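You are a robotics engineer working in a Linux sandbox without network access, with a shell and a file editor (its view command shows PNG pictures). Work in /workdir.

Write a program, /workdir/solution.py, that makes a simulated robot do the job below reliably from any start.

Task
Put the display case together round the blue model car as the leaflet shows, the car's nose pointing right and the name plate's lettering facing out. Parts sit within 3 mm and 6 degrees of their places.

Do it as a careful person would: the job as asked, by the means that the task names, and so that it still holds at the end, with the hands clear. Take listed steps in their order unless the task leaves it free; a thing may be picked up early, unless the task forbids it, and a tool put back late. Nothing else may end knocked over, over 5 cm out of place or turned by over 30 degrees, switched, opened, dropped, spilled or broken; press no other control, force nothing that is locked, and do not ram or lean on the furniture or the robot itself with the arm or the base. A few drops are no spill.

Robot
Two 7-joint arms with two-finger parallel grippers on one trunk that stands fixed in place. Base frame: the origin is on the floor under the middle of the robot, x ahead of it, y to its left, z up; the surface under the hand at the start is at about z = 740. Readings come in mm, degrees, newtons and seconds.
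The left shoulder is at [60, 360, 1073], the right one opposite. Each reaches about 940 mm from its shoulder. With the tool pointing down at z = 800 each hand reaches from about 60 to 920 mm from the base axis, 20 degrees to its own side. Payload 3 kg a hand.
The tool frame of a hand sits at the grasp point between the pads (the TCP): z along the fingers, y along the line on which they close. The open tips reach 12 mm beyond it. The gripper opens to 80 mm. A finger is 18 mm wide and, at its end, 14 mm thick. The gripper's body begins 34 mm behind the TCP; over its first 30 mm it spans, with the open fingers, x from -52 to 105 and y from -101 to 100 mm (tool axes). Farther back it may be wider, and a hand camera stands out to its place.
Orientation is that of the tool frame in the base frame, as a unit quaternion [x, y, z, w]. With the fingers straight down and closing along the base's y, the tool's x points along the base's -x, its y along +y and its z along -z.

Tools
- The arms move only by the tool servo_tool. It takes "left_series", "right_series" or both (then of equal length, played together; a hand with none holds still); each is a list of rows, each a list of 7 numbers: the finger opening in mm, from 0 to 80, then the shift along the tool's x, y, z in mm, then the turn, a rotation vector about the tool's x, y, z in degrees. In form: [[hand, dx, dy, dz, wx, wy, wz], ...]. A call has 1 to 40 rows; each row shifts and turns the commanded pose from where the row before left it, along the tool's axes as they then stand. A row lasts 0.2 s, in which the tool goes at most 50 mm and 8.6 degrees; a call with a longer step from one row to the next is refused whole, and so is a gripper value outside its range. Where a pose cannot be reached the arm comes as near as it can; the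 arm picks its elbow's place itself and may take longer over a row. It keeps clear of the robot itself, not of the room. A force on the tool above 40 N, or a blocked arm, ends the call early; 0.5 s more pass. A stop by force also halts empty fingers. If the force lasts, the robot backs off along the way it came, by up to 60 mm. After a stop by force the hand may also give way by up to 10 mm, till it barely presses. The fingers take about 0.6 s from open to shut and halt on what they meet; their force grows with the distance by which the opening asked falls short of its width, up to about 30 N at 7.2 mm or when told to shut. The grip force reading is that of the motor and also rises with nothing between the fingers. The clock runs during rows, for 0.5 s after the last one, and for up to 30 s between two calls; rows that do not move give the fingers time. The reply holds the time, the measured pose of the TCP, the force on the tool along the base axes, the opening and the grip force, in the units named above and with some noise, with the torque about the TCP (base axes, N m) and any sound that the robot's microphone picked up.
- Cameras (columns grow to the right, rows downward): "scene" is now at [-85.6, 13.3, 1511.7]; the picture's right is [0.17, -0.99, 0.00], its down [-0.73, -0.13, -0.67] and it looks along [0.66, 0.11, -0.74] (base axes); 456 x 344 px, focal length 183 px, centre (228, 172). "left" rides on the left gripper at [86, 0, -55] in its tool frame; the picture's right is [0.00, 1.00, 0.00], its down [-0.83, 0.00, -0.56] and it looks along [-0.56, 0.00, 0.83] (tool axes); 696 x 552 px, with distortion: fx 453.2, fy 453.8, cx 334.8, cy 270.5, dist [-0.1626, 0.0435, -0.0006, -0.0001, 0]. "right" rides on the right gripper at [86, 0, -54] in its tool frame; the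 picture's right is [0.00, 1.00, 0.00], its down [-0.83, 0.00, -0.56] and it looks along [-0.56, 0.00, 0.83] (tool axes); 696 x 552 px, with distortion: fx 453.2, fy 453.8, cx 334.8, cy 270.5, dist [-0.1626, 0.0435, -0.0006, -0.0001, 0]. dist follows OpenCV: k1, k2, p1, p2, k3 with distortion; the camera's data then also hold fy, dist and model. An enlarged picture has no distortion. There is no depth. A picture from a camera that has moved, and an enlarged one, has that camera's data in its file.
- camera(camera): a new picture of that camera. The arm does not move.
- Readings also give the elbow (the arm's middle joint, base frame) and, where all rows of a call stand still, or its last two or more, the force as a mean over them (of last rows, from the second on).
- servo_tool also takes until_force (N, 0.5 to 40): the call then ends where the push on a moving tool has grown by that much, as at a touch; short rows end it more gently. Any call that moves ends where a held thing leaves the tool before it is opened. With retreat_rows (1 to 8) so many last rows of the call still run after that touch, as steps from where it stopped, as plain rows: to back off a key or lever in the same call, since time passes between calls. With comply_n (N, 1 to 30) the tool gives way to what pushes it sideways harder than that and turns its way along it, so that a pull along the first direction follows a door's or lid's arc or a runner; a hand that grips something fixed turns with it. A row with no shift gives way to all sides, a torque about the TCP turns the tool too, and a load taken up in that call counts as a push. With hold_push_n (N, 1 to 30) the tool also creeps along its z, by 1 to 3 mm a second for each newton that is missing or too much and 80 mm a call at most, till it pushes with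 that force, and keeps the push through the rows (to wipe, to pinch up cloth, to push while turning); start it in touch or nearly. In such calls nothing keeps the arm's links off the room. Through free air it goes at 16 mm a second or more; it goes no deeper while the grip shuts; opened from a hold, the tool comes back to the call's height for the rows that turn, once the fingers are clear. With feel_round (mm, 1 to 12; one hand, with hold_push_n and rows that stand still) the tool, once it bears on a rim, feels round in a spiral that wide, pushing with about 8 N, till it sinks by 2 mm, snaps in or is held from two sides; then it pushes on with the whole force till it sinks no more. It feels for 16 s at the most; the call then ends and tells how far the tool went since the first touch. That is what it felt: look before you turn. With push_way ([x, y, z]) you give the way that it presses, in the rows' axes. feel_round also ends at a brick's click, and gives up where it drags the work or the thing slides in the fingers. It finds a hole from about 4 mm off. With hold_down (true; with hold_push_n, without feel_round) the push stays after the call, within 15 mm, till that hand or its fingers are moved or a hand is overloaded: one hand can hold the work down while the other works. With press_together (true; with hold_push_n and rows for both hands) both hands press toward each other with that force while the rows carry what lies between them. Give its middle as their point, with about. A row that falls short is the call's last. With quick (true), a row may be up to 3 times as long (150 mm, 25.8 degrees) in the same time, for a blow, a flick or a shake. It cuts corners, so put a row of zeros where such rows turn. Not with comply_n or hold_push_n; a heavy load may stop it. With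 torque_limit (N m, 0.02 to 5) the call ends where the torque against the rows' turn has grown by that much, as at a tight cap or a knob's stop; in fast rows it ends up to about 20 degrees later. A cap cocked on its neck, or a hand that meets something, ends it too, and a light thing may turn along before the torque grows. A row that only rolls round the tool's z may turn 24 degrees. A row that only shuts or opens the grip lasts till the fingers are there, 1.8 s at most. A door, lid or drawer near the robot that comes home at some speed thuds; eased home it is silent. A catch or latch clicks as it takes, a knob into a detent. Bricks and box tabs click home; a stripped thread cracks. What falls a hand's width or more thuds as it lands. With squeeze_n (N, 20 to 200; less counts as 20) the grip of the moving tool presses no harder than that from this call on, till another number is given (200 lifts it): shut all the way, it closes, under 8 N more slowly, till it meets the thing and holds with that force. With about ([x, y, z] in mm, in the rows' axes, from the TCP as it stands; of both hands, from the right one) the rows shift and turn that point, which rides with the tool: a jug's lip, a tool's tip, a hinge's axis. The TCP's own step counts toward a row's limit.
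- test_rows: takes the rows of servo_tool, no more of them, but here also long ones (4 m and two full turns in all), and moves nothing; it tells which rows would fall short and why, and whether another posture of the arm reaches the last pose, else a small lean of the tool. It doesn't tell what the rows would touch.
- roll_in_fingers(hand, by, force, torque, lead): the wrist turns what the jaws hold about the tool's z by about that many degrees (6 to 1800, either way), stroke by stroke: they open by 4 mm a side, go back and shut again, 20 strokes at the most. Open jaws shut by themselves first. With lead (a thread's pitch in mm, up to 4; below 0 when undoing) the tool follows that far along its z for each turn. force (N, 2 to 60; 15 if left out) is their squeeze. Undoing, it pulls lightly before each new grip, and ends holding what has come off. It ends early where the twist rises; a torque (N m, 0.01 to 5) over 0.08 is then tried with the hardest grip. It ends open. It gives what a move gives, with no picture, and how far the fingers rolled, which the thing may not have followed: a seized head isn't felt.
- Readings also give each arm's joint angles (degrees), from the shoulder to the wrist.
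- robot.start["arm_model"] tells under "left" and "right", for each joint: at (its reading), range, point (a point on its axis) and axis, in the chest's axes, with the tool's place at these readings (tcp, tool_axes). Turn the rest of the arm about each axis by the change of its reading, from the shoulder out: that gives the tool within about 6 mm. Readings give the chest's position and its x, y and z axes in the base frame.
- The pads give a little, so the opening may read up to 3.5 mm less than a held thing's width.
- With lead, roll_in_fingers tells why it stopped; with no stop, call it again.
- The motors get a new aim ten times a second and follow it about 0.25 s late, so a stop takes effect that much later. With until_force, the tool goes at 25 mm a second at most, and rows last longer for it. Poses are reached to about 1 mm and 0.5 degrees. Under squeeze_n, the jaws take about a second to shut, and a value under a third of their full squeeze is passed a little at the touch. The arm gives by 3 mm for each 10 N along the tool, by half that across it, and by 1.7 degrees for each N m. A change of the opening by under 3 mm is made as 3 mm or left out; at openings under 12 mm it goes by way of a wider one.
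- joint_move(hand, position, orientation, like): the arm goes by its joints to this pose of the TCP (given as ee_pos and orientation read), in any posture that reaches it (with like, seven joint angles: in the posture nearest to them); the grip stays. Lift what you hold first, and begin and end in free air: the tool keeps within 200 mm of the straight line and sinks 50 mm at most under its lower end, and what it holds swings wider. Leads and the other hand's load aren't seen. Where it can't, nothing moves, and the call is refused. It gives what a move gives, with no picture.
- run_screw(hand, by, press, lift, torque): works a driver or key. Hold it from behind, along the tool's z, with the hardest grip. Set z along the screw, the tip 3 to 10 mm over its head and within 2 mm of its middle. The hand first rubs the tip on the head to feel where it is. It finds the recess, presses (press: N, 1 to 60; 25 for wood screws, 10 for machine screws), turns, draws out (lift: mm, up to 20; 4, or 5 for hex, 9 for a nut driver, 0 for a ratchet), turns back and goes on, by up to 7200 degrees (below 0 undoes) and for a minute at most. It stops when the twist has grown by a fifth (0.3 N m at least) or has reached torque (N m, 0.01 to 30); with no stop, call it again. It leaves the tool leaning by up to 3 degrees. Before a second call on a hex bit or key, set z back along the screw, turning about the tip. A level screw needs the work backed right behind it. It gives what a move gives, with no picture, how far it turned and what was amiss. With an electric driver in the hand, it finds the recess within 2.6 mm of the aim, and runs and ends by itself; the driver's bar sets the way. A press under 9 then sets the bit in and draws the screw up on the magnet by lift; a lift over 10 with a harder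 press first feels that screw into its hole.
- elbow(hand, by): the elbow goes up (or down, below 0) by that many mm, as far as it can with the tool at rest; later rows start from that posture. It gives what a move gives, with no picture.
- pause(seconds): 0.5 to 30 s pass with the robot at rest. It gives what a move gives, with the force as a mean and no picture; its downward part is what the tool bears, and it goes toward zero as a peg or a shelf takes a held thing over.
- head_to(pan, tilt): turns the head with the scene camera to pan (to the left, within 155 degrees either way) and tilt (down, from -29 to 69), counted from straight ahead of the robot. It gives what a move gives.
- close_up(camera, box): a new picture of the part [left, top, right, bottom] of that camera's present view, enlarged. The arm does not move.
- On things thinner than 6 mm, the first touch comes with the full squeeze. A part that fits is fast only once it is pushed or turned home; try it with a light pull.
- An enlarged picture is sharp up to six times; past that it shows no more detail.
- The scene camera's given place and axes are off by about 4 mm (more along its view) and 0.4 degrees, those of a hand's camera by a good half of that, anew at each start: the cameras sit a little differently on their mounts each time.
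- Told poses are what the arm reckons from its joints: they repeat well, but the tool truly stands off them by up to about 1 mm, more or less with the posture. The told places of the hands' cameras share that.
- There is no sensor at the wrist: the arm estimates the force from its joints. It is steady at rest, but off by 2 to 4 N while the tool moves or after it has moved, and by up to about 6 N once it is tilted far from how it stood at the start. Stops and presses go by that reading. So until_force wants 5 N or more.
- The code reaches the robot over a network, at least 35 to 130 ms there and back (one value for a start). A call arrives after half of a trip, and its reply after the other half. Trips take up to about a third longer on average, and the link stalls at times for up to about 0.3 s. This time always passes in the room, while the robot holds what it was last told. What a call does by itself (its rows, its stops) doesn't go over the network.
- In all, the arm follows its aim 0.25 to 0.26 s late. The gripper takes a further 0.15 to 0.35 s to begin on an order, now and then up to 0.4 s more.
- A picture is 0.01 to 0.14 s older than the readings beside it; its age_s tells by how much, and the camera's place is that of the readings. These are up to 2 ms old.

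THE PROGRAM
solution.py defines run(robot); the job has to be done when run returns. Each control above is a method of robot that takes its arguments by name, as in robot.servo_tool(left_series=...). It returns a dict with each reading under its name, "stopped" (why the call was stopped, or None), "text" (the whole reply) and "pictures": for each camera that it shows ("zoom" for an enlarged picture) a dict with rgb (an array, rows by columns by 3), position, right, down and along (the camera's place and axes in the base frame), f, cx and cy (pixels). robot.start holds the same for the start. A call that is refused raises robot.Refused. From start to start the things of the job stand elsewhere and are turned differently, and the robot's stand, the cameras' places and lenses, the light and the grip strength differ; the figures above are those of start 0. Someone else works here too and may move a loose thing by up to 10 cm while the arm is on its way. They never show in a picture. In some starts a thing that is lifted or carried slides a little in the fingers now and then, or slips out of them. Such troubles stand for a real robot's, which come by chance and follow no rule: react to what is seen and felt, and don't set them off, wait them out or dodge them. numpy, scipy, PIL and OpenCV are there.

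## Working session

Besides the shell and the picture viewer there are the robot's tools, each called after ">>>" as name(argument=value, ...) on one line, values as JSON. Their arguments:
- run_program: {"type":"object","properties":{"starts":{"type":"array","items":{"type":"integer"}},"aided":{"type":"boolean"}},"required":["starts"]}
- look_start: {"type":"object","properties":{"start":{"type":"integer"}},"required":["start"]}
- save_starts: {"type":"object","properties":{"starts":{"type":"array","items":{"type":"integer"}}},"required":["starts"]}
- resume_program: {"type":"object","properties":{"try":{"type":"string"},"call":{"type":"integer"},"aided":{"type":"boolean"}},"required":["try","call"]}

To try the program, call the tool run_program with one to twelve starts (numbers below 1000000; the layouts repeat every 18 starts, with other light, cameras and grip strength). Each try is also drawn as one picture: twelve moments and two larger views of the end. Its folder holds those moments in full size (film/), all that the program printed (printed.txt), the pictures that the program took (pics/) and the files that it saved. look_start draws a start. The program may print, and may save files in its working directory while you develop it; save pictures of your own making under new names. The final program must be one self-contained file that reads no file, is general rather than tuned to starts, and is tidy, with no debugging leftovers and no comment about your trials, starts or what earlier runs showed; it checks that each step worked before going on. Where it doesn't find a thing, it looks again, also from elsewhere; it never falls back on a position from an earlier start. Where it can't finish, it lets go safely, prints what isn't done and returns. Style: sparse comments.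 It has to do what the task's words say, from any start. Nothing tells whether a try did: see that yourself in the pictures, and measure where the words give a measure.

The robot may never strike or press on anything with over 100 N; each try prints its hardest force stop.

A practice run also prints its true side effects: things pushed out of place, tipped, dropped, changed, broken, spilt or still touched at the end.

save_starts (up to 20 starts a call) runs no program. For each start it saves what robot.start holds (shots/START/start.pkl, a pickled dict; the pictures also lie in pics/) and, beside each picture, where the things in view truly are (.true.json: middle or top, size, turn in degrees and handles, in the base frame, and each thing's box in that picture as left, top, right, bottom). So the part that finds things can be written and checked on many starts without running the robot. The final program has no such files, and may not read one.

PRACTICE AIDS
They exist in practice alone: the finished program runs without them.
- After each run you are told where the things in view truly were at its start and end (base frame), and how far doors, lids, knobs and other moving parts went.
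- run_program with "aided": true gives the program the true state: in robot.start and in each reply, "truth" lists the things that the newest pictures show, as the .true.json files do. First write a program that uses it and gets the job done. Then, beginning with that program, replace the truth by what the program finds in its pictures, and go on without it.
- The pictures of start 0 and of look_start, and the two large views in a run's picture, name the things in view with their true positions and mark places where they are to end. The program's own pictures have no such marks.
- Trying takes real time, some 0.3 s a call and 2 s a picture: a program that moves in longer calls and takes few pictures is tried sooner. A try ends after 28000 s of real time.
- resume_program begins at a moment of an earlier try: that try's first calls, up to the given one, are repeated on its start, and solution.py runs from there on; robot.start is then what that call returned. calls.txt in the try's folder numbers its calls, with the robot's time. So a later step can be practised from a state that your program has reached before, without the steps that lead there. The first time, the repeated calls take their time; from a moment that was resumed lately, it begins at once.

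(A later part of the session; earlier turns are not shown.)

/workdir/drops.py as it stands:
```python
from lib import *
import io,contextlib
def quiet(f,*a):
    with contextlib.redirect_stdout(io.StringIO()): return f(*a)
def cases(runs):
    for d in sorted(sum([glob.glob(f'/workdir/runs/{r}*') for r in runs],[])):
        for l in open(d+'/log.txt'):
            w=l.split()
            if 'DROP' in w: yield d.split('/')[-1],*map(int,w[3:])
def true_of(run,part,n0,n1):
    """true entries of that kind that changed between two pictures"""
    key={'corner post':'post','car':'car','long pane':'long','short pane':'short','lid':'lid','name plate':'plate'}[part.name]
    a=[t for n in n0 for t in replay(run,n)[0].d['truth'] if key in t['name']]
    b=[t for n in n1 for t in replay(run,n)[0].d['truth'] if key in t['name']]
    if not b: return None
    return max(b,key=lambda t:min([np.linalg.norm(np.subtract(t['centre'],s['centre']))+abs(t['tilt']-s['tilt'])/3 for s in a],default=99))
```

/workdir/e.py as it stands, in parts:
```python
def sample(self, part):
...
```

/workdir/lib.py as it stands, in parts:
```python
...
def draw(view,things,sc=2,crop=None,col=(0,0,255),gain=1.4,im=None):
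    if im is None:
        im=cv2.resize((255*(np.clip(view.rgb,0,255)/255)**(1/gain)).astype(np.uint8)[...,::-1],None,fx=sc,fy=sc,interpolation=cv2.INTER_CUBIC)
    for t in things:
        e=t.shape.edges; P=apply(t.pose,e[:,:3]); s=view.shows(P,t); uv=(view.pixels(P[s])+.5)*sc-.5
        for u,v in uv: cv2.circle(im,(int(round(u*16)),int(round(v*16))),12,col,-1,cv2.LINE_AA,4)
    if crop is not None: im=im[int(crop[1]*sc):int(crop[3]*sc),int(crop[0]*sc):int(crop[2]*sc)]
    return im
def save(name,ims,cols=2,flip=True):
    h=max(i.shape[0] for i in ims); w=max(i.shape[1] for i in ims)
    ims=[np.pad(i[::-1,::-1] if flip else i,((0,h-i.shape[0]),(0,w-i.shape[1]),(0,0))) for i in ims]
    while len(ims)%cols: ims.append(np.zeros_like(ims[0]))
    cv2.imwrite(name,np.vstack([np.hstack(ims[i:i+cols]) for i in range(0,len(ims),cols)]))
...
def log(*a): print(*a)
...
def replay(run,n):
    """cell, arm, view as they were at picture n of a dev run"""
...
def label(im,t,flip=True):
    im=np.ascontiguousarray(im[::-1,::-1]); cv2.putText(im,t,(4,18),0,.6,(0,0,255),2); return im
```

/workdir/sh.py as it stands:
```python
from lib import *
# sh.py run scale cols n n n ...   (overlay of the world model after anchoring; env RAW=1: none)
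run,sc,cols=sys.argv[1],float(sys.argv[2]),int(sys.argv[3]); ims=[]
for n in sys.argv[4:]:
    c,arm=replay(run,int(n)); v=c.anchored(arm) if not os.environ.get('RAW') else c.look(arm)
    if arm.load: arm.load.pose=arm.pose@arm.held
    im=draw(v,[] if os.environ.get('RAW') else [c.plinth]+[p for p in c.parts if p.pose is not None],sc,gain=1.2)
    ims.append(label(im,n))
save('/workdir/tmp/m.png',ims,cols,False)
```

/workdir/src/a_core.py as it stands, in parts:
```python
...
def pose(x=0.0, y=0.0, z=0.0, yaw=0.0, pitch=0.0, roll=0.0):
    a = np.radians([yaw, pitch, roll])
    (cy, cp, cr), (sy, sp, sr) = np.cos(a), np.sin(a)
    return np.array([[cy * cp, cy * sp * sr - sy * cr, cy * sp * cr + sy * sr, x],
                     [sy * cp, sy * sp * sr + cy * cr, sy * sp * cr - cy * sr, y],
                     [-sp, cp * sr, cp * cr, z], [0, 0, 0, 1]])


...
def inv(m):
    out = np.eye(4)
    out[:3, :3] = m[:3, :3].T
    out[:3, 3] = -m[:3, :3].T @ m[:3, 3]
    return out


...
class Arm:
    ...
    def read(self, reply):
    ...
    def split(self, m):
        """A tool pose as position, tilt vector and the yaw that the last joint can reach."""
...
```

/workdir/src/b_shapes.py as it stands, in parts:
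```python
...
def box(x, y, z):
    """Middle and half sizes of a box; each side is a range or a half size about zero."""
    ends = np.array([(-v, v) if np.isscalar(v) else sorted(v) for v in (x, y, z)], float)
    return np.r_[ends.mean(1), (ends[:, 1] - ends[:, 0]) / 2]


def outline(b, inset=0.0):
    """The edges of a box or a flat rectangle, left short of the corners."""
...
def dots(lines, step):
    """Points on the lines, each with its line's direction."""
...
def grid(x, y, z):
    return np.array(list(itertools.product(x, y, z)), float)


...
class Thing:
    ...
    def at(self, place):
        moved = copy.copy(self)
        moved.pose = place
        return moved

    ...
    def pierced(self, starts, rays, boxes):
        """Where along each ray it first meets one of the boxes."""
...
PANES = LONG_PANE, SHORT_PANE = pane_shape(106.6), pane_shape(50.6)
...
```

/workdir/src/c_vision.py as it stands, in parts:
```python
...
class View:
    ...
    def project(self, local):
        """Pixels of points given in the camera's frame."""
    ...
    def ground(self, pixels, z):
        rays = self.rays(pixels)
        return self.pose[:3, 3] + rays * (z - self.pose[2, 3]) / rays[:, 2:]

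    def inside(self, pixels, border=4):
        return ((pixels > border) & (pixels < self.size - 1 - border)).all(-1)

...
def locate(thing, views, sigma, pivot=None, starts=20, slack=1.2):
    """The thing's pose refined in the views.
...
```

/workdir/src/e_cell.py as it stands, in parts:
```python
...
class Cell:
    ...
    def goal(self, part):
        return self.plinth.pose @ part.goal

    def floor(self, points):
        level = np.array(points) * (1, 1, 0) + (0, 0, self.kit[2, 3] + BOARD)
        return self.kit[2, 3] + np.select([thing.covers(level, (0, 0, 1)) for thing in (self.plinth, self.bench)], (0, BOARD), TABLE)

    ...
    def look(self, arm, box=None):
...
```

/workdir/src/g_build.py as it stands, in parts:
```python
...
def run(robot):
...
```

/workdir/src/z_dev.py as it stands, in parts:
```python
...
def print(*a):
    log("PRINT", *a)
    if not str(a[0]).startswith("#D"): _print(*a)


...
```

View /workdir/tmp/m.png

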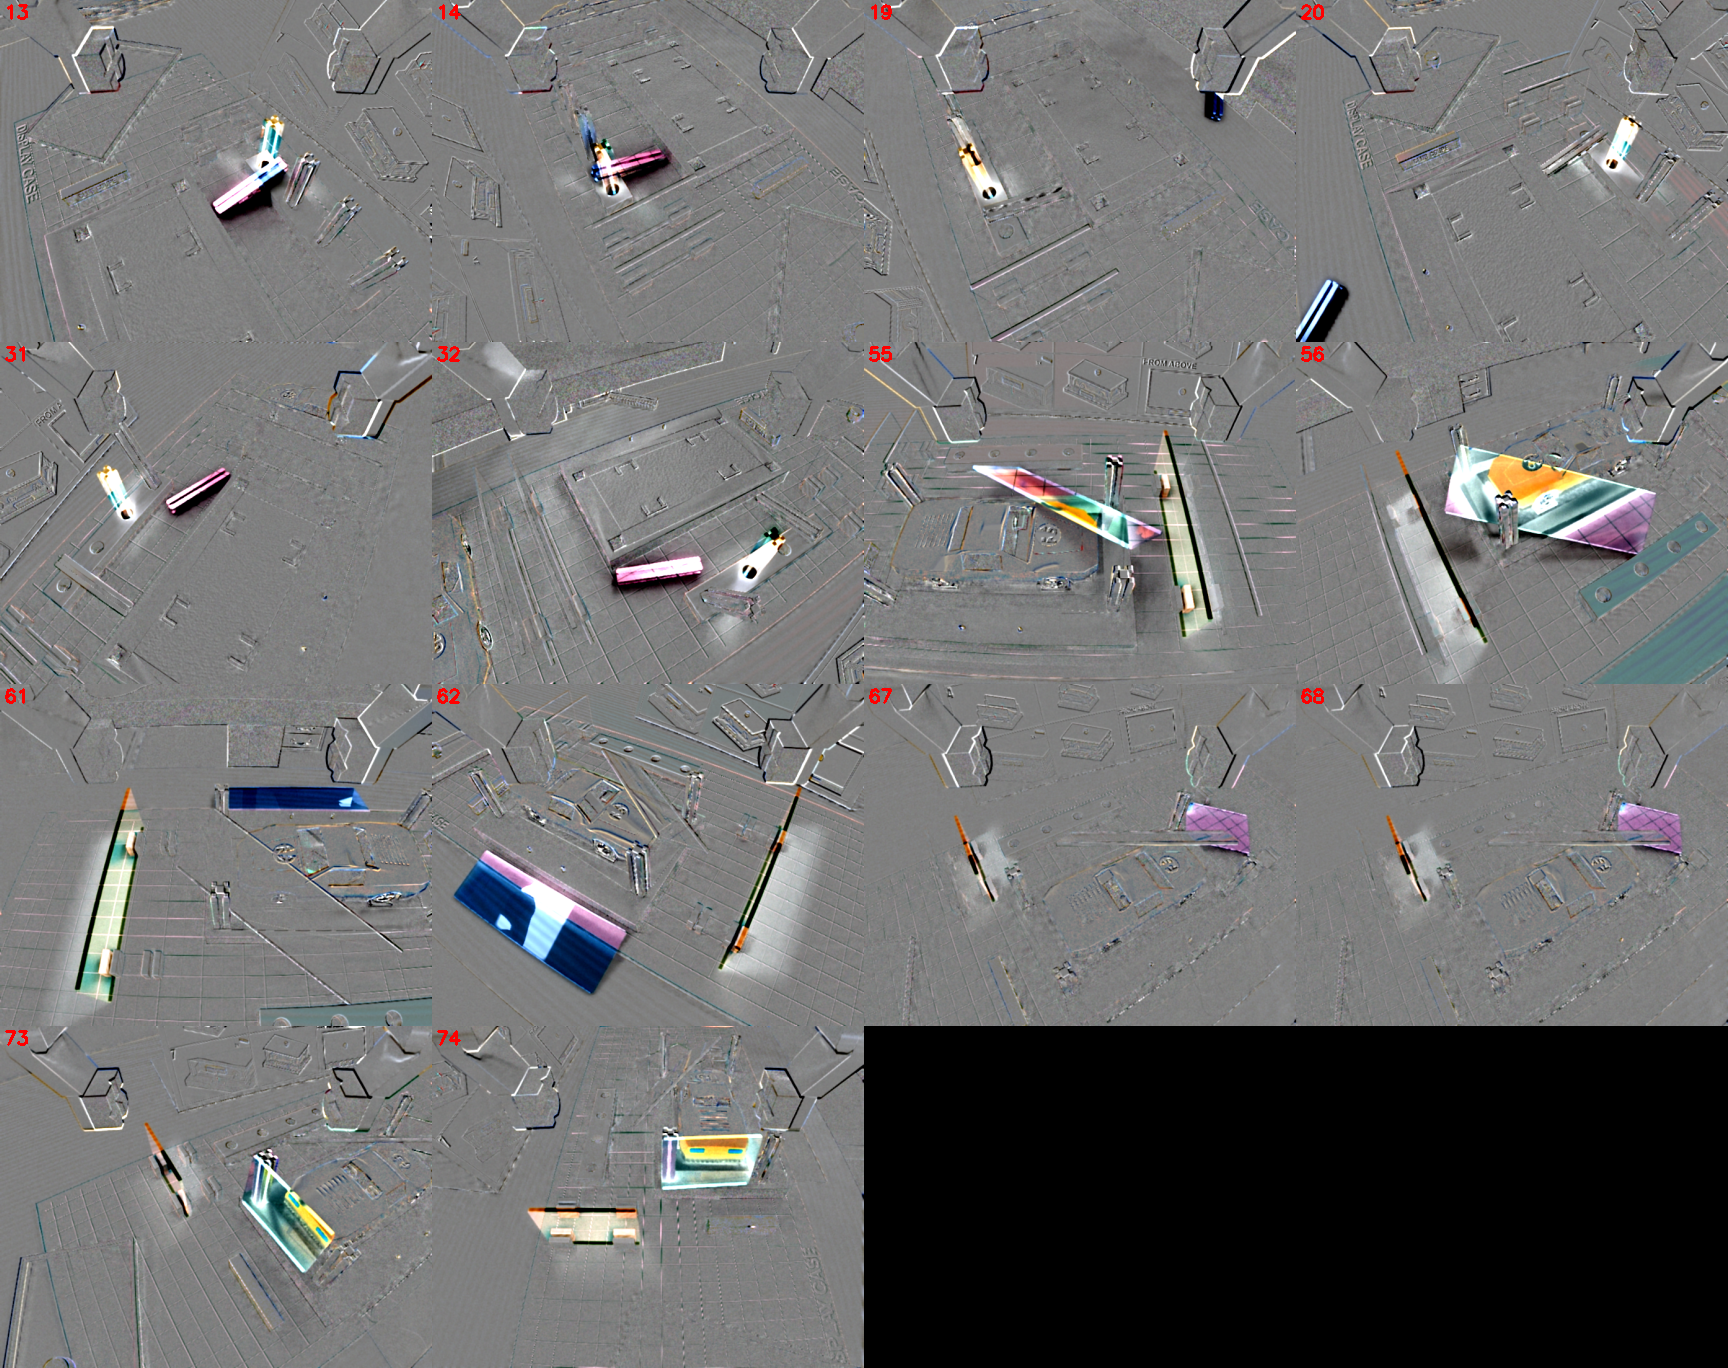

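```bash
cd /workdir
cat > tmp/trace.py <<'E'
def ramp(value, start, end):
    return np.clip((value - start) / (end - start), 0, 1).astype(np.float32)


def lattice(view, step):
    w, h = view.size
    return np.stack(np.meshgrid(np.arange(step / 2, w, step), np.arange(step / 2, h, step)), -1) - 0.5


def enlarged(view, image):
    return cv2.resize(image.astype(np.float32), tuple(map(int, view.size)), interpolation=cv2.INTER_LINEAR)


def depths(view, things, solid=False):
    pixels = lattice(view, 2)
    rays, depth = view.rays(pixels.reshape(-1, 2)), np.full(pixels.size // 2, 1e4)
    for thing in things:
        for boxes in (thing.shape.boxes if solid else thing.shape.cover)[:, None]:
            depth = np.minimum(depth, thing.pierced(view.pose[:3, 3], rays, boxes))
    return cv2.resize(depth.reshape(pixels.shape[:2]).astype(np.float32), tuple(map(int, view.size)), interpolation=cv2.INTER_NEAREST)


def difference(before, after, z):
    """The later of two views from one place, showing only how it differs from the earlier."""
    earlier = copy.copy(before)
    earlier.pose = after.pose @ inv(after.told) @ before.told
    pixels = lattice(after, 8)
    rays = after.rays(pixels.reshape(-1, 2))
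    points = after.pose[:3, 3] + rays * (z - after.pose[2, 3]) / np.minimum(rays[:, 2:], -0.3)
    flow = enlarged(after, earlier.pixels(points).reshape(pixels.shape) - pixels)
    old, new = np.log(before.sample(lattice(after, 1) + flow) + 12), np.log(after.rgb + 12)
    gain = np.median(new - old)
    old, new = (np.minimum(image, np.log(255) + min(gain, 0)).astype(np.float32) for image in (old + gain, new))
    view = copy.copy(after)
    view.ratio = new - np.clip(new, cv2.erode(old, None), cv2.dilate(old, None))
    view.rgb = np.clip(128 + 300 * view.ratio, 0, 255)
    return view


def skin(b, count):
    """Points spread over the faces of a box, each with its normal times its share of the area."""
    areas, out = np.prod(b[3:]) * 4 / b[3:], []
    step = np.sqrt(areas.sum() / count)
    for axis, side in itertools.product(range(3), (-1, 1)):
        spans = [np.linspace(-h, h, 2 * int(max(np.ceil(2 * h / step), 1)) + 1)[1::2] for h in b[3:]]
        spans[axis] = [side * b[3 + axis]]
        points = grid(*spans) + b[:3]
        out.append(np.c_[points, np.tile(np.eye(3)[axis] * side * areas[axis] / len(points), (len(points), 1))])
    return np.vstack(out)


class Trace:
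    """Finds a thing by covering what has changed in several views with its silhouette."""

    def __init__(self, views, old, others, solid, floor):
        self.views, self.shape, self.floor, self.rng = views, old.shape, floor, np.random.default_rng(0)
        self.signs, self.depths = [], []
        for view in views:
            hue, light = np.ptp(view.ratio, axis=2), abs(view.ratio).max(2)
            new, same = np.maximum(ramp(hue, 0.03, 0.07), ramp(light, 0.3, 0.5)), ramp(light, 0.06, 0.02)
            was, moved, hands = (cv2.blur(1.0 * (depths(view, things, True) < 1e4), (5, 5)) for things in ([old], others, view.hands))
            signs = np.where(was > 0.99, same - 0.1 * new, (new - same) * (was < 0.01)) * (moved + hands < 0.01)
            self.signs.append(signs.astype(np.float32))
            self.depths.append(depths(view, solid))

    def score(self, poses, count, blur, each=False):
        """The area of the silhouettes that speaks for the poses, less that which speaks against them."""
        faces, scores, areas = skin(self.shape.boxes[0], count), [], []
        for view, signs, depth in zip(self.views, self.signs, self.depths):
            local = inv(view.pose) @ poses
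            turn = local[:, :3, :3].transpose(0, 2, 1)
            points = faces[:, :3] @ turn + local[:, None, :3, 3]
            area = np.maximum(-((faces[:, 3:] @ turn) * points).sum(2), 0) * view.focal.prod() / np.maximum(points[..., 2], 50) ** 3
            pixels = view.project(points)
            area *= view.inside(pixels) & (np.linalg.norm(points, axis=2) < view.sample(pixels, depth) + 6)
            scores.append((area * view.sample(pixels, cv2.GaussianBlur(signs, (0, 0), blur))).sum(1))
            areas.append(area.sum(1))
        if each: return np.array(scores), np.array(areas)
        points = faces[:, :3] @ poses[:, :3, :3].transpose(0, 2, 1) + poses[:, None, :3, 3]
        above = points[..., 2] - self.floor(points.reshape(-1, 3)).reshape(points.shape[:2])
        wrong = np.maximum(-above - 2, 0).mean(1) / 2 + np.maximum(above.min(1) - 30, 0) / 200
        return np.sum(scores, 0) - wrong * np.linalg.norm(faces[:, 3:], axis=1).sum()

    def seeds(self, count):
        found = []
        for view, signs in zip(self.views, self.signs):
            v, u = np.nonzero(cv2.blur(signs, (5, 5)) > 0.5)
            if len(u):
                pixels = np.c_[u, v][self.rng.integers(len(u), size=count)]
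                level = self.floor(view.pose[None, :3, 3])[0] - 10
                found.append(view.ground(pixels, level + 90 * self.rng.random((count, 1)) ** 2))
        points = np.vstack(found)
        n = len(points)
        rests = np.array(self.shape.rests)[self.rng.integers(len(self.shape.rests), size=n), :3, :3]
        tilts = self.rng.standard_normal((n, 3)) * self.rng.random((n, 1)) ** 2
        poses = np.tile(np.eye(4), (n, 1, 1))
        poses[:, :3, :3] = (Rotation.from_rotvec(self.rng.random((n, 1)) * (0, 0, 2 * np.pi)) * Rotation.from_rotvec(tilts)).as_matrix() @ rests
        inner = self.rng.uniform(-0.6, 0.6, (n, 3, 1)) * self.shape.boxes[0, 3:, None]
        poses[:, :3, 3] = points - (poses[:, :3, :3] @ inner)[..., 0]
        return poses

    def shaken(self, poses, size):
        out, n = poses.copy(), len(poses)
        steps = self.rng.standard_normal((n, 6)) * size * self.rng.random((n, 1)) * (self.rng.random((n, 6)) < 0.6)
        half = self.shape.boxes[0, 3:]
        out[:, :3, :3] = poses[:, :3, :3] @ Rotation.from_rotvec(steps[:, 3:] / np.sqrt((half ** 2).sum() - half ** 2)).as_matrix()
        out[:, :3, 3] += steps[:, :3]
        return out

    def candidates(self, guesses):
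        poses = np.vstack([self.seeds(4000), guesses])
        poses = poses[np.argsort(-self.score(poses, 15, 6))[:200]]
        for left in np.linspace(1, 0, 24):
            tries = self.shaken(poses.repeat(1200 // len(poses), 0), 2 * 8 ** left).reshape(len(poses), -1, 4, 4)
            tries[:, 0] = poses
            scores = self.score(tries.reshape(-1, 4, 4), 25 if left > 0.5 else 80, 1.5 * 4 ** left).reshape(len(poses), -1)
            order = np.argsort(-scores.max(1))[:int(12 * 16 ** left)]
            poses = tries[order, scores.argmax(1)[order]]
        return poses
E
cat > t31.py <<'E'
from drops import *
exec(open('tmp/trace.py').read())
def outline_of(shape):
    if shape not in PANES: return shape
    s=copy.copy(shape); h=shape.boxes[0,3]; s.edges=dots(outline(box(h,0,34),2),h/16); s.core=np.zeros((0,6)); s.rough=0.7; return s
ims=[]
for i,(run,k,*ns) in enumerate(cases(sys.argv[1].split(','))):
    m=len(ns)//2; views=[]
    for r,a in zip(ns[:m],ns[m:]):
        c0,arm=replay(run,r); b=c0.look(arm); c,arm=replay(run,a); v=quiet(c.anchored,arm)
        views.append(difference(b,v,c.kit[2,3]-10))
    part=c.parts[k]; old=c0.parts[k]; t0=time.time()
    tr=Trace(views,old,[],[c.plinth,c.holders]+[p for p in c.parts if p.pose is not None],c.floor)
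    poses=tr.candidates([old.pose,c.goal(part)])
    th=Thing(outline_of(part.shape),poses[0]); fit=locate(th,views,(2,2,2,3,3,3),starts=10,slack=.7)
    T=true_of(run,part,ns[:m],ns[m:]); s,ar=tr.score(np.array([poses[0],fit.pose]),300,1,True)
    tilt=lambda p:np.degrees(np.arccos(p[2,2]))
    print(i,run[4:],part.name[:7],ns[m:],'err',poses[0][:3,3]-T['centre'] if T else None,fit.pose[:3,3]-T['centre'] if T else None,'tilt %.0f/%s'%(tilt(fit.pose),T and T['tilt']),'m',fit.matches,'share',s[:,1]/(ar[:,1]+1),ar[:,1].astype(int),'%.0fs'%(time.time()-t0))
    for v,sg,n in zip(views,tr.signs,ns[m:]):
        w=copy.copy(v); w.rgb=np.repeat(128+100*sg[...,None],3,2); im=draw(w,[th.at(fit.pose)],.5,gain=1); ims.append(label(im,f'{i}:{n}'))
save('tmp/m.png',ims[:30],6,False)
E
python3 t31.py 032_start0,032_start3,032_start2
```

```text
0 start0 corner  [13, 14] err [-3.08 -1.49 -2.45] [-4.28 -0.65 -0.89] tilt 75/73 m [0.3  0.44] share [0.79 0.55] [4012 3385] 4s
1 start0 corner  [19, 20] err [34.05 -1.63 33.83] [35.71 -0.92 32.77] tilt 44/90 m [0.27 0.25] share [0.29 0.9 ] [2908 6625] 3s
2 start0 corner  [25, 26] err [ 0.93  0.37 -0.06] [ 0.21  0.46 -0.05] tilt 26/26 m [0.46 0.7 ] share [0.29 0.68] [3368 4677] 3s
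3 start0 corner  [31, 32] err [0.46 0.22 1.62] [ 0.52 -0.21  0.93] tilt 90/90 m [0.42 0.6 ] share [0.94 0.99] [2898 4313] 3s
4 start2 corner  [13, 14] err [-0.83 -0.16 -0.62] [ 0.38 -0.05  0.24] tilt 77/77 m [0.62 0.43] share [0.73 0.92] [3400 3185] 4s
5 start2 corner  [19, 20] err [-0.55  0.16  0.66] [-0.29  0.22  0.12] tilt 90/90 m [0.63 0.41] share [0.63 0.43] [3478 3114] 4s
6 start2 corner  [25, 26] err [-3.03  5.13  6.55] [-4.05  4.26  5.25] tilt 92/90 m [0.64 0.54] share [0.81 0.72] [2310 3227] 4s
7 start2 corner  [31, 32] err [ 34.99 -94.32  26.02] [ 35.55 -95.57  25.21] tilt 2/76 m [0.22 0.12] share [0.73 0.73] [2707 1995] 4s
8 start2 car [37, 38] err [-51.56 -17.28  48.19] [-52.51 -13.61  48.42] tilt 152/0 m [0.27 0.18] share [0.73 0.73] [29619 29645] 3s
9 start2 lid [43, 44] err [-17.66 -15.54  36.83] [-14.71 -11.85  36.07] tilt 17/16 m [0.21 0.2 ] share [0.4  0.39] [67012 67143] 3s
10 start3 long pa [55, 56] err [-0.28  0.97  1.77] [-0.36  0.82  0.49] tilt 55/52 m [0.71 0.54] share [0.75 0.67] [12395 34954] 4s
11 start3 long pa [61, 62] err [-2.62 -4.87  4.08] [-0.43 -3.25  4.21] tilt 106/101 m [0.73 0.75] share [0.82 0.96] [ 9262 34371] 4s
12 start3 short p [67, 68] err [12.07  2.33 10.31] [11.46  2.28 10.12] tilt 73/81 m [0.38 0.39] share [0.43 0.39] [4226 4230] 3s
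13 start3 short p [73, 74] err [-2.36  2.13  1.66] [-1.13  1.44  0.7 ] tilt 10/7 m [0.72 0.82] share [0.53 0.78] [14468 13635] 3s
14 start3 lid [79, 80] err [-13.48  -8.06  19.87] [-13.43 -11.36  18.5 ] tilt 5/4 m [0.45 0.45] share [0.54 0.55] [38872 38987] 3s
15 start3 name pl [85, 86] err [-4.74  2.75  8.23] [-0.48  0.86  7.56] tilt 45/79 m [0.51 0.62] share [0.86 0.92] [3821 6295] 3s
```

View /workdir/tmp/m.png

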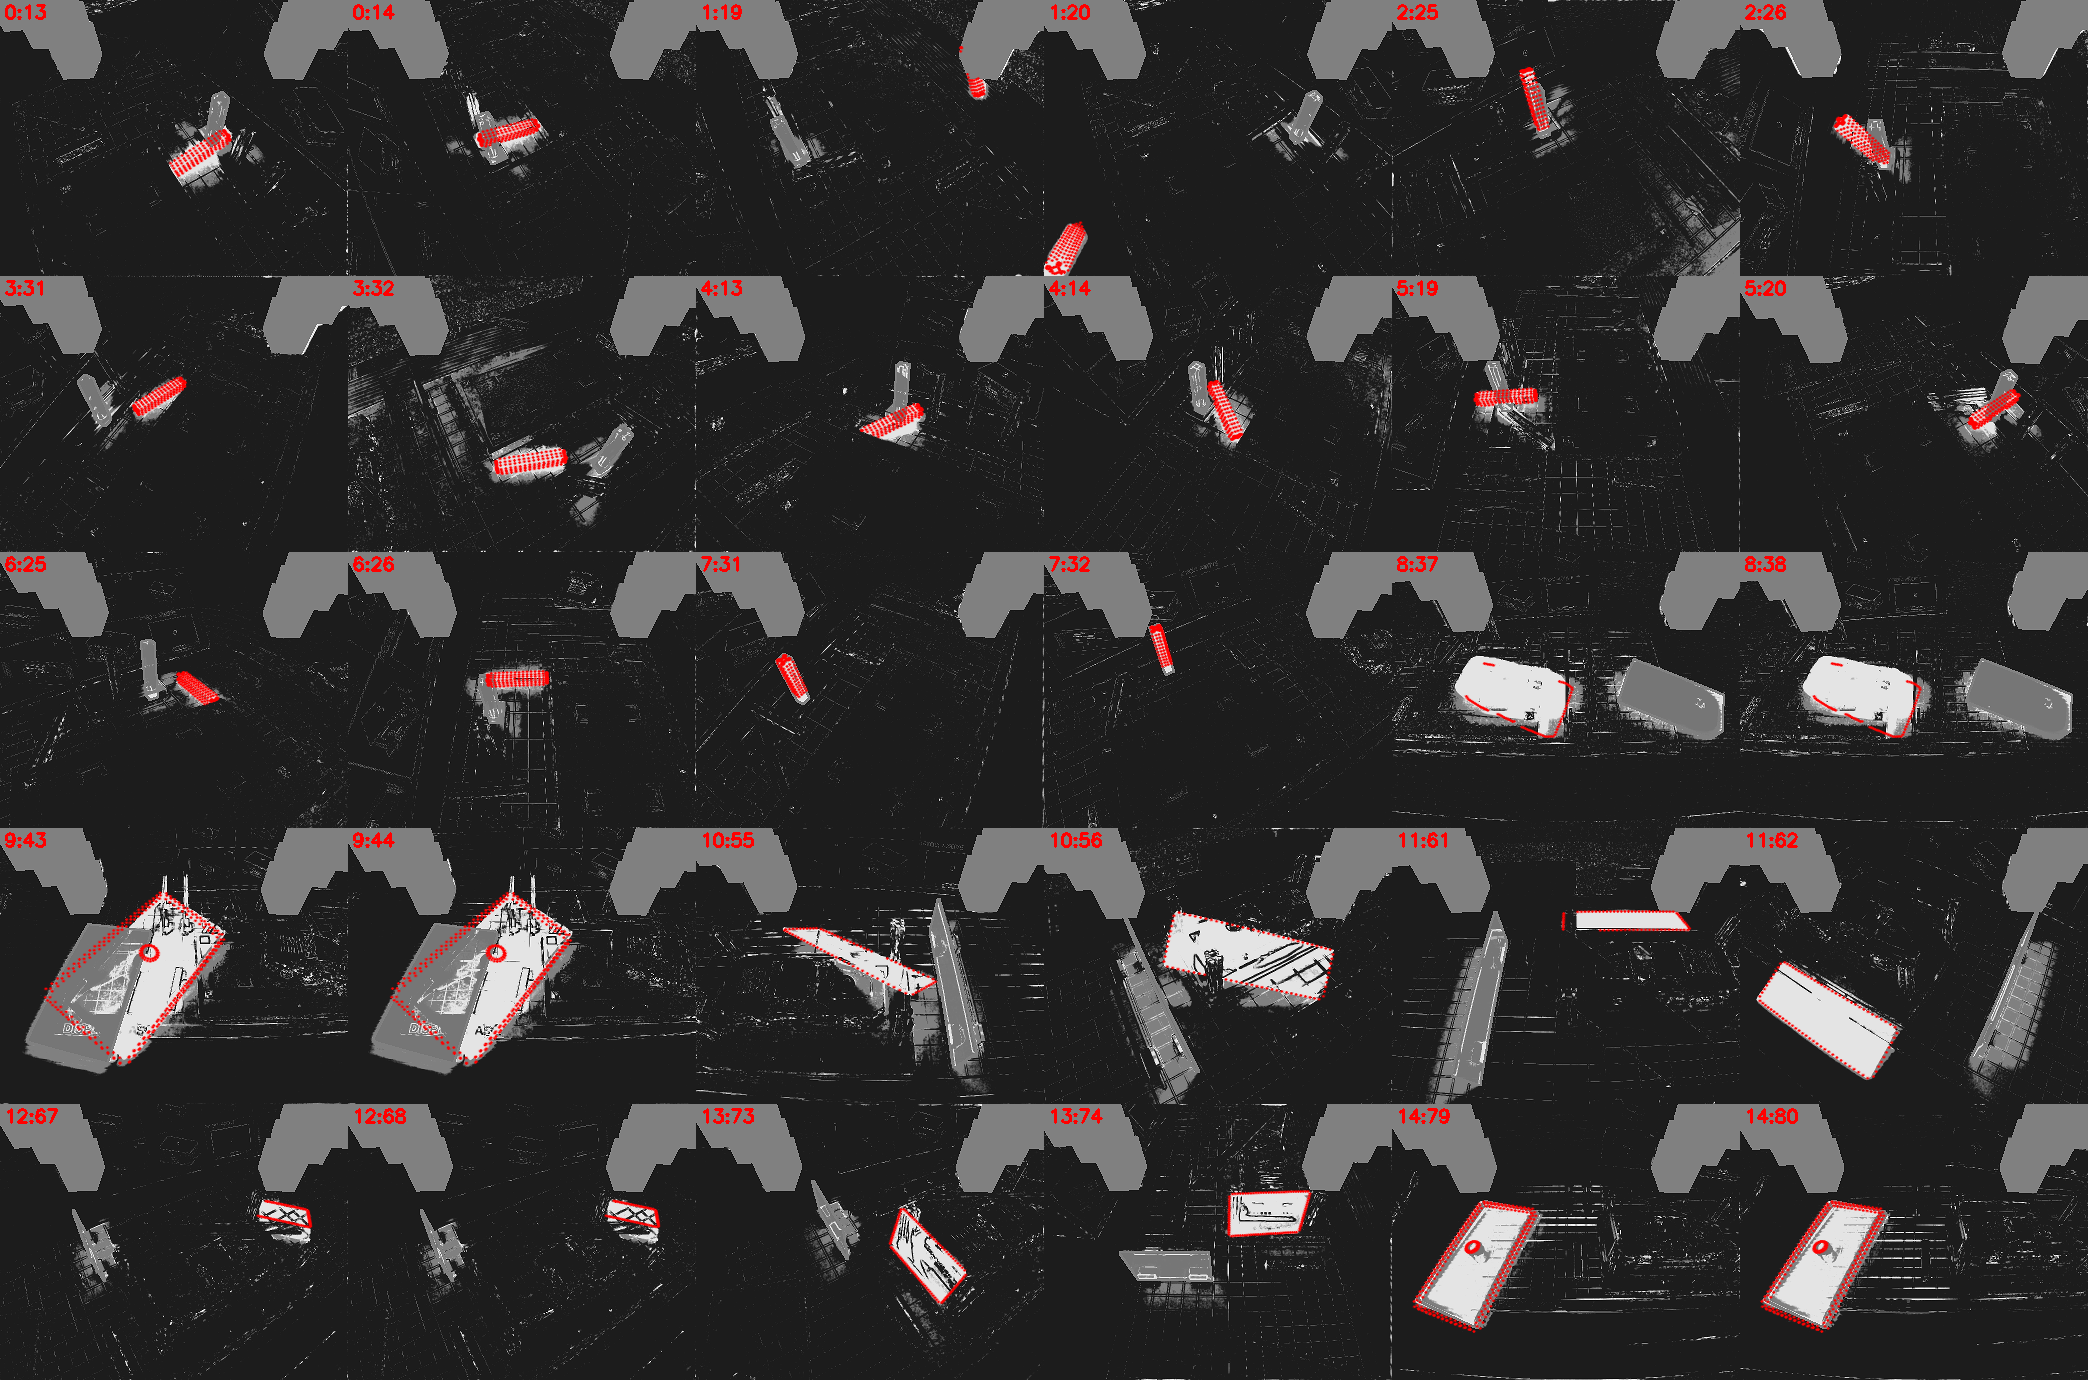

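```bash
cd /workdir; grep -A12 "plan car" runs/032_start0/log.txt | head -14 | cut -c1-150; grep -B1 -A6 "car is not where" runs/032_start3/log.txt | cut -c1-150; grep -E "recognise car" runs/032_start[03]/log.txt | cut -c1-170; grep -B3 -A3 "no place to look" runs/032_start6/log.txt | cut -c1-150; python3 sh.py 032_start0 0.9 2 35 36; cat mock.py | head -90
```

```text
 179 #32 plan car right 1.78 0.00 [ 543.3 -184.08 786.08 0.01 0.01 0. 179.99]
 189 #33 anchor right 331 0.80 [-0.86 -0.39 -0.24 0.03 0.24 -0.01] [0.42 0.21 0.71]
 195 #34 anchor right 327 0.82 [-0.52 2.73 1.23 -0.14 0.23 -0.01] [0.51 0.22 0.77]
 198 #35 anchor right 3 0.86 [ 0.19 0.74 0.49 0.04 0.02 -0.1 ] [1.55 1.41 1.03]
 198 #35 pick car right 226 [0.86] [-1.25 2.53 -0.4 0.02 -0.15 -0.01]
 200 #36 pick car right 454 [0.86 0.84] [-0.18 0.12 -0.08 0. 0.01 0. ]
 204 #36 PRINT the fingers met something at the car
 204 #36 follow right 24 -35.55 10.62 2 [ -7.9 20. 26.5 134.3 -18.4 28.7 -146.5]
 206 #36 !! joint_move right None [] [ 541.7 -181.7 839.6] [ 10.4 18. 9.3 134.7 -6.6 27.6 -154.7]
 213 #37 anchor right 331 0.81 [-0.94 -0.5 -0.33 0.07 0.19 0. ] [0.42 0.21 0.71]
 220 #38 anchor right 327 0.82 [-0.44 2.22 0.98 -0.14 0.24 0.03] [0.51 0.21 0.76]
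Traceback (most recent call last):
  File "solution.py", line 1538, in run
 208 #41 pick car right 225 [0.15] [ 3.52 -2.36 0.11 1.01 -0.37 -0.72]
runs/032_start0/log.txt:  16 #3 recognise car ([0.79] 0.92 0.06) [ 33.22 -299.62 2.21 -0. 0. -0.1 ]
runs/032_start0/log.txt:  21 #4 recognise car ([0.79 0.85] 0.93 0.06) [ 33.6 -299.54 1.89 0.01 0.01 -0.09]
runs/032_start3/log.txt:  11 #3 recognise car ([0.83] 0.92 0.00) [ 88.4 -356.55 -2.86 4.7 3.98 -99.74]
runs/032_start3/log.txt:  18 #4 recognise car ([0.83 0.91] 0.94 0.00) [ 88.98 -355.51 -3.54 4.73 4. -99.7 ]
runs/032_start3/log.txt: 211 #42 recognise car ([0.8] 0.92 0.00) [ 33.29 -354.43 -1.83 4.5 3.64 -95.33]
runs/032_start3/log.txt: 216 #43 recognise car ([0.81 0.88] 0.89 0.00) [ 32.92 -354.3 -3.07 4.44 4.02 -95.3 ]
 115 #25 recognise corner post
 119 #26 anchor right 227 0.87 [-1.43 -1.46 -1.04 -0.03 0.06 -0.09] [0.71 0.5 1.01]
 119 #26 recognise corner post ([0.46] 1.00 0.06) [ 480.22 -243.81 11.36 -0. 0.04 -177.21]
 119 #26 PRINT no place to look from
 122 #27 anchor left 285 0.85 [ 0.39 -0.14 -0.15 -0.1 -0.13 0.14] [0.34 0.47 0.87]
 122 #27 recognise corner post ([0.75] 0.53 0.06) [157.48 89.53 20.92 -0.01 -0.01 -0.15]
 127 #28 anchor left 62 0.57 [ 0.88 0.97 -0.39 0.02 -0.01 0.16] [0.25 0.45 1.12]
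anchor right 3 0.8642907572802484 [ 0.19  0.74  0.49  0.04  0.02 -0.1 ] [1.55 1.41 1.03]
anchor right 0 0.0 [0. 0. 0. 0. 0. 0.] [1.8 1.8 1.5]
"""whole program on an ideal robot with ideal vision: tests planner and routes"""
import lib, t18
from lib import *
from types import SimpleNamespace as NS
L=[]
lib.log=lambda *a: L.append(a)
class Mock:
    class Refused(Exception): pass
    def __init__(s,c): s.c=c; s.q={a.name:a.joints.copy() for a in c.arms}; s.p={a.name:a.pose.copy() for a in c.arms}; s.w={'left':80.,'right':80.}; s.t=0; s.arms={a.name:a for a in c.arms}; s.notes=[]; s.low=1e9; s.hold=None; s.place=None
    def reply(s,stopped=None,text=''):
        r=dict(stopped=stopped,text=text)
        for n,a in s.arms.items():
            r.update({n+'_ee_pos':s.p[n][:3,3],n+'_orientation':Rotation.from_matrix(s.p[n][:3,:3]).as_quat(),n+'_width':s.w[n],n+'_elbow':a.links.state(s.q[n])[2],n+'_joint angles':s.q[n],n+'_ft_force':[0,0,0]})
        return r
    def step(s,a,q,p):
        k=a.links
        for _ in range(4):
            now,J,_e=k.state(q); miss=(untwist(inv(now)@p).reshape(2,3)@now[:3,:3].T).ravel()
            free=np.ones(7,bool)
            for _ in range(3):
                d=np.zeros(7); d[free]=np.linalg.lstsq(J[:,free],miss,rcond=None)[0]; d*=min(1,25/max(abs(d).max(),1e-9))
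                over=abs(q+d-k.middle)>k.span
                if not (over&free).any(): break
                free&=~over
            q=np.clip(q+d,k.middle-k.span,k.middle+k.span)
            if max(apart(k.state(q)[0],p))<.5: break
        return q,np.any(np.array(apart(k.state(q)[0],p))>(3,2))
    def test_rows(s,**kw):
        (key,rows),=kw.items(); n=key.split('_')[0]; a=s.arms[n]; q,p=s.q[n],s.p[n]
        for r in rows:
            m=int(max(np.linalg.norm(r[1:4])/40,np.linalg.norm(r[4:])/8))+1; p0=p
            for i in range(m):
                p=p0@twist(np.array(r[1:])*(i+1)/m)
                if a.strain(p)>1.05: s.notes.append(f'{n} test short {a.split(p).round()}'); return s.reply(text='short')
        return s.reply()
    def servo_tool(s,until_force=None,**kw):
        kw={k:v for k,v in kw.items() if k.endswith('series')}
        (key,rows),=kw.items(); n=key.split('_')[0]; a=s.arms[n]; s.t+=1+.2*len(rows)
        for r in rows:
            p=s.p[n]@twist(r[1:])
            if until_force==8 and a.load and s.place is not None and (p@a.held)[2,3]<s.place[2,3]:
                s.p[n]=raised(p,s.place[2,3]-(p@a.held)[2,3]); return s.reply('force')
            s.p[n]=p; s.q[n],bad=s.step(a,s.q[n],p)
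            s.w[n]=r[0] if r[0]>0 else s.hold.grip.width-.5 if not a.load else s.w[n]
            s.low=min(s.low,a.links.state(s.q[n])[2][1]-s.c.kit[1,3]-WALL)
            if s.c.spacing(a,p,a.other.pose)<200 : s.notes.append(f'{n} close {s.c.spacing(a,p,a.other.pose):.0f}')
        return s.reply()
    def joint_move(s,hand,like,position,orientation):
        p=pose(*position); p[:3,:3]=Rotation.from_quat(orientation).as_matrix(); q=np.array(like)
        for w in s.arms[hand].line(s.arms[hand].links.state(q)[0],p,30,8): q=s.step(s.arms[hand],q,w)[0]
        s.q[hand],s.p[hand]=q,p; s.t+=1.3; return s.reply()
def fake(thing,views,*a,**k): return NS(pose=thing.pose,match=.9,matches=[.9],count=99,x=np.zeros(9),least=.9)
lib.locate=fake
def build(n):
    c=t18.cell_of(n); m=Mock(c); c.robot=m; true={id(p):p.pose for p in c.parts}; out=[]
    for a in c.arms: a.robot=m; a.pose=a.aim=m.p[a.name]=a.links.state(a.joints)[0]
    c.survey=lambda:[c.travel(a,c.kit@tool(-45,60*a.side,175,-20*a.side)) for a in c.arms]
    def look(a,*k):
        v=copy.copy(a.eye); v.pose=a.pose@a.camera; v.doubt=np.ones(3); return v
    c.look=c.anchored=look
    c.in_hand=lambda arm,views:NS(held=arm.held,match=.9,matches=[.9],count=99,x=np.zeros(10),least=.9)
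    def find(p): c.visit(p.at(true[id(p)]).points(),max(190,2*p.shape.radius),part=p); p.pose=true[id(p)]
    c.find=find; pick,put=c.pick,c.put
    def pick2(p,h,d): m.hold=h; out.append(p.name.split()[-1]+':'+t18.show(c,p,h,None)); return pick(p,h,d)
    def put2(a,place,final):
        m.place=place; r=put(a,place,final); m.place=None
        if not final: out.append('via(%.0f,%.0f,%.0f)'%(*(place[:2,3]-c.kit[:2,3]),heading(place)))
        return r
    c.pick,c.put=pick2,put2
    for p in c.parts: p.pose=None
    lib.print=lambda *a: out.append('!'+' '.join(map(str,a)))
    return c,m,true,out
def report(n,c,m,out,t0): print(n,c.kit[:2,3],'cpu %.0f sim %.0f elbow %.0f'%(time.time()-t0,m.t,m.low),all(p.seated for p in c.parts),' '.join(out),*sorted(set(m.notes))[:4],flush=True)
if __name__=='__main__':
  for n in map(int,sys.argv[1:]):
    t0=time.time(); c,m,true,out=build(n)
    try: c.assemble()
    except (Trouble,Failure) as e: out.append('STOP '+str(e))
    c.withdraw(); report(n,c,m,out,t0)
```

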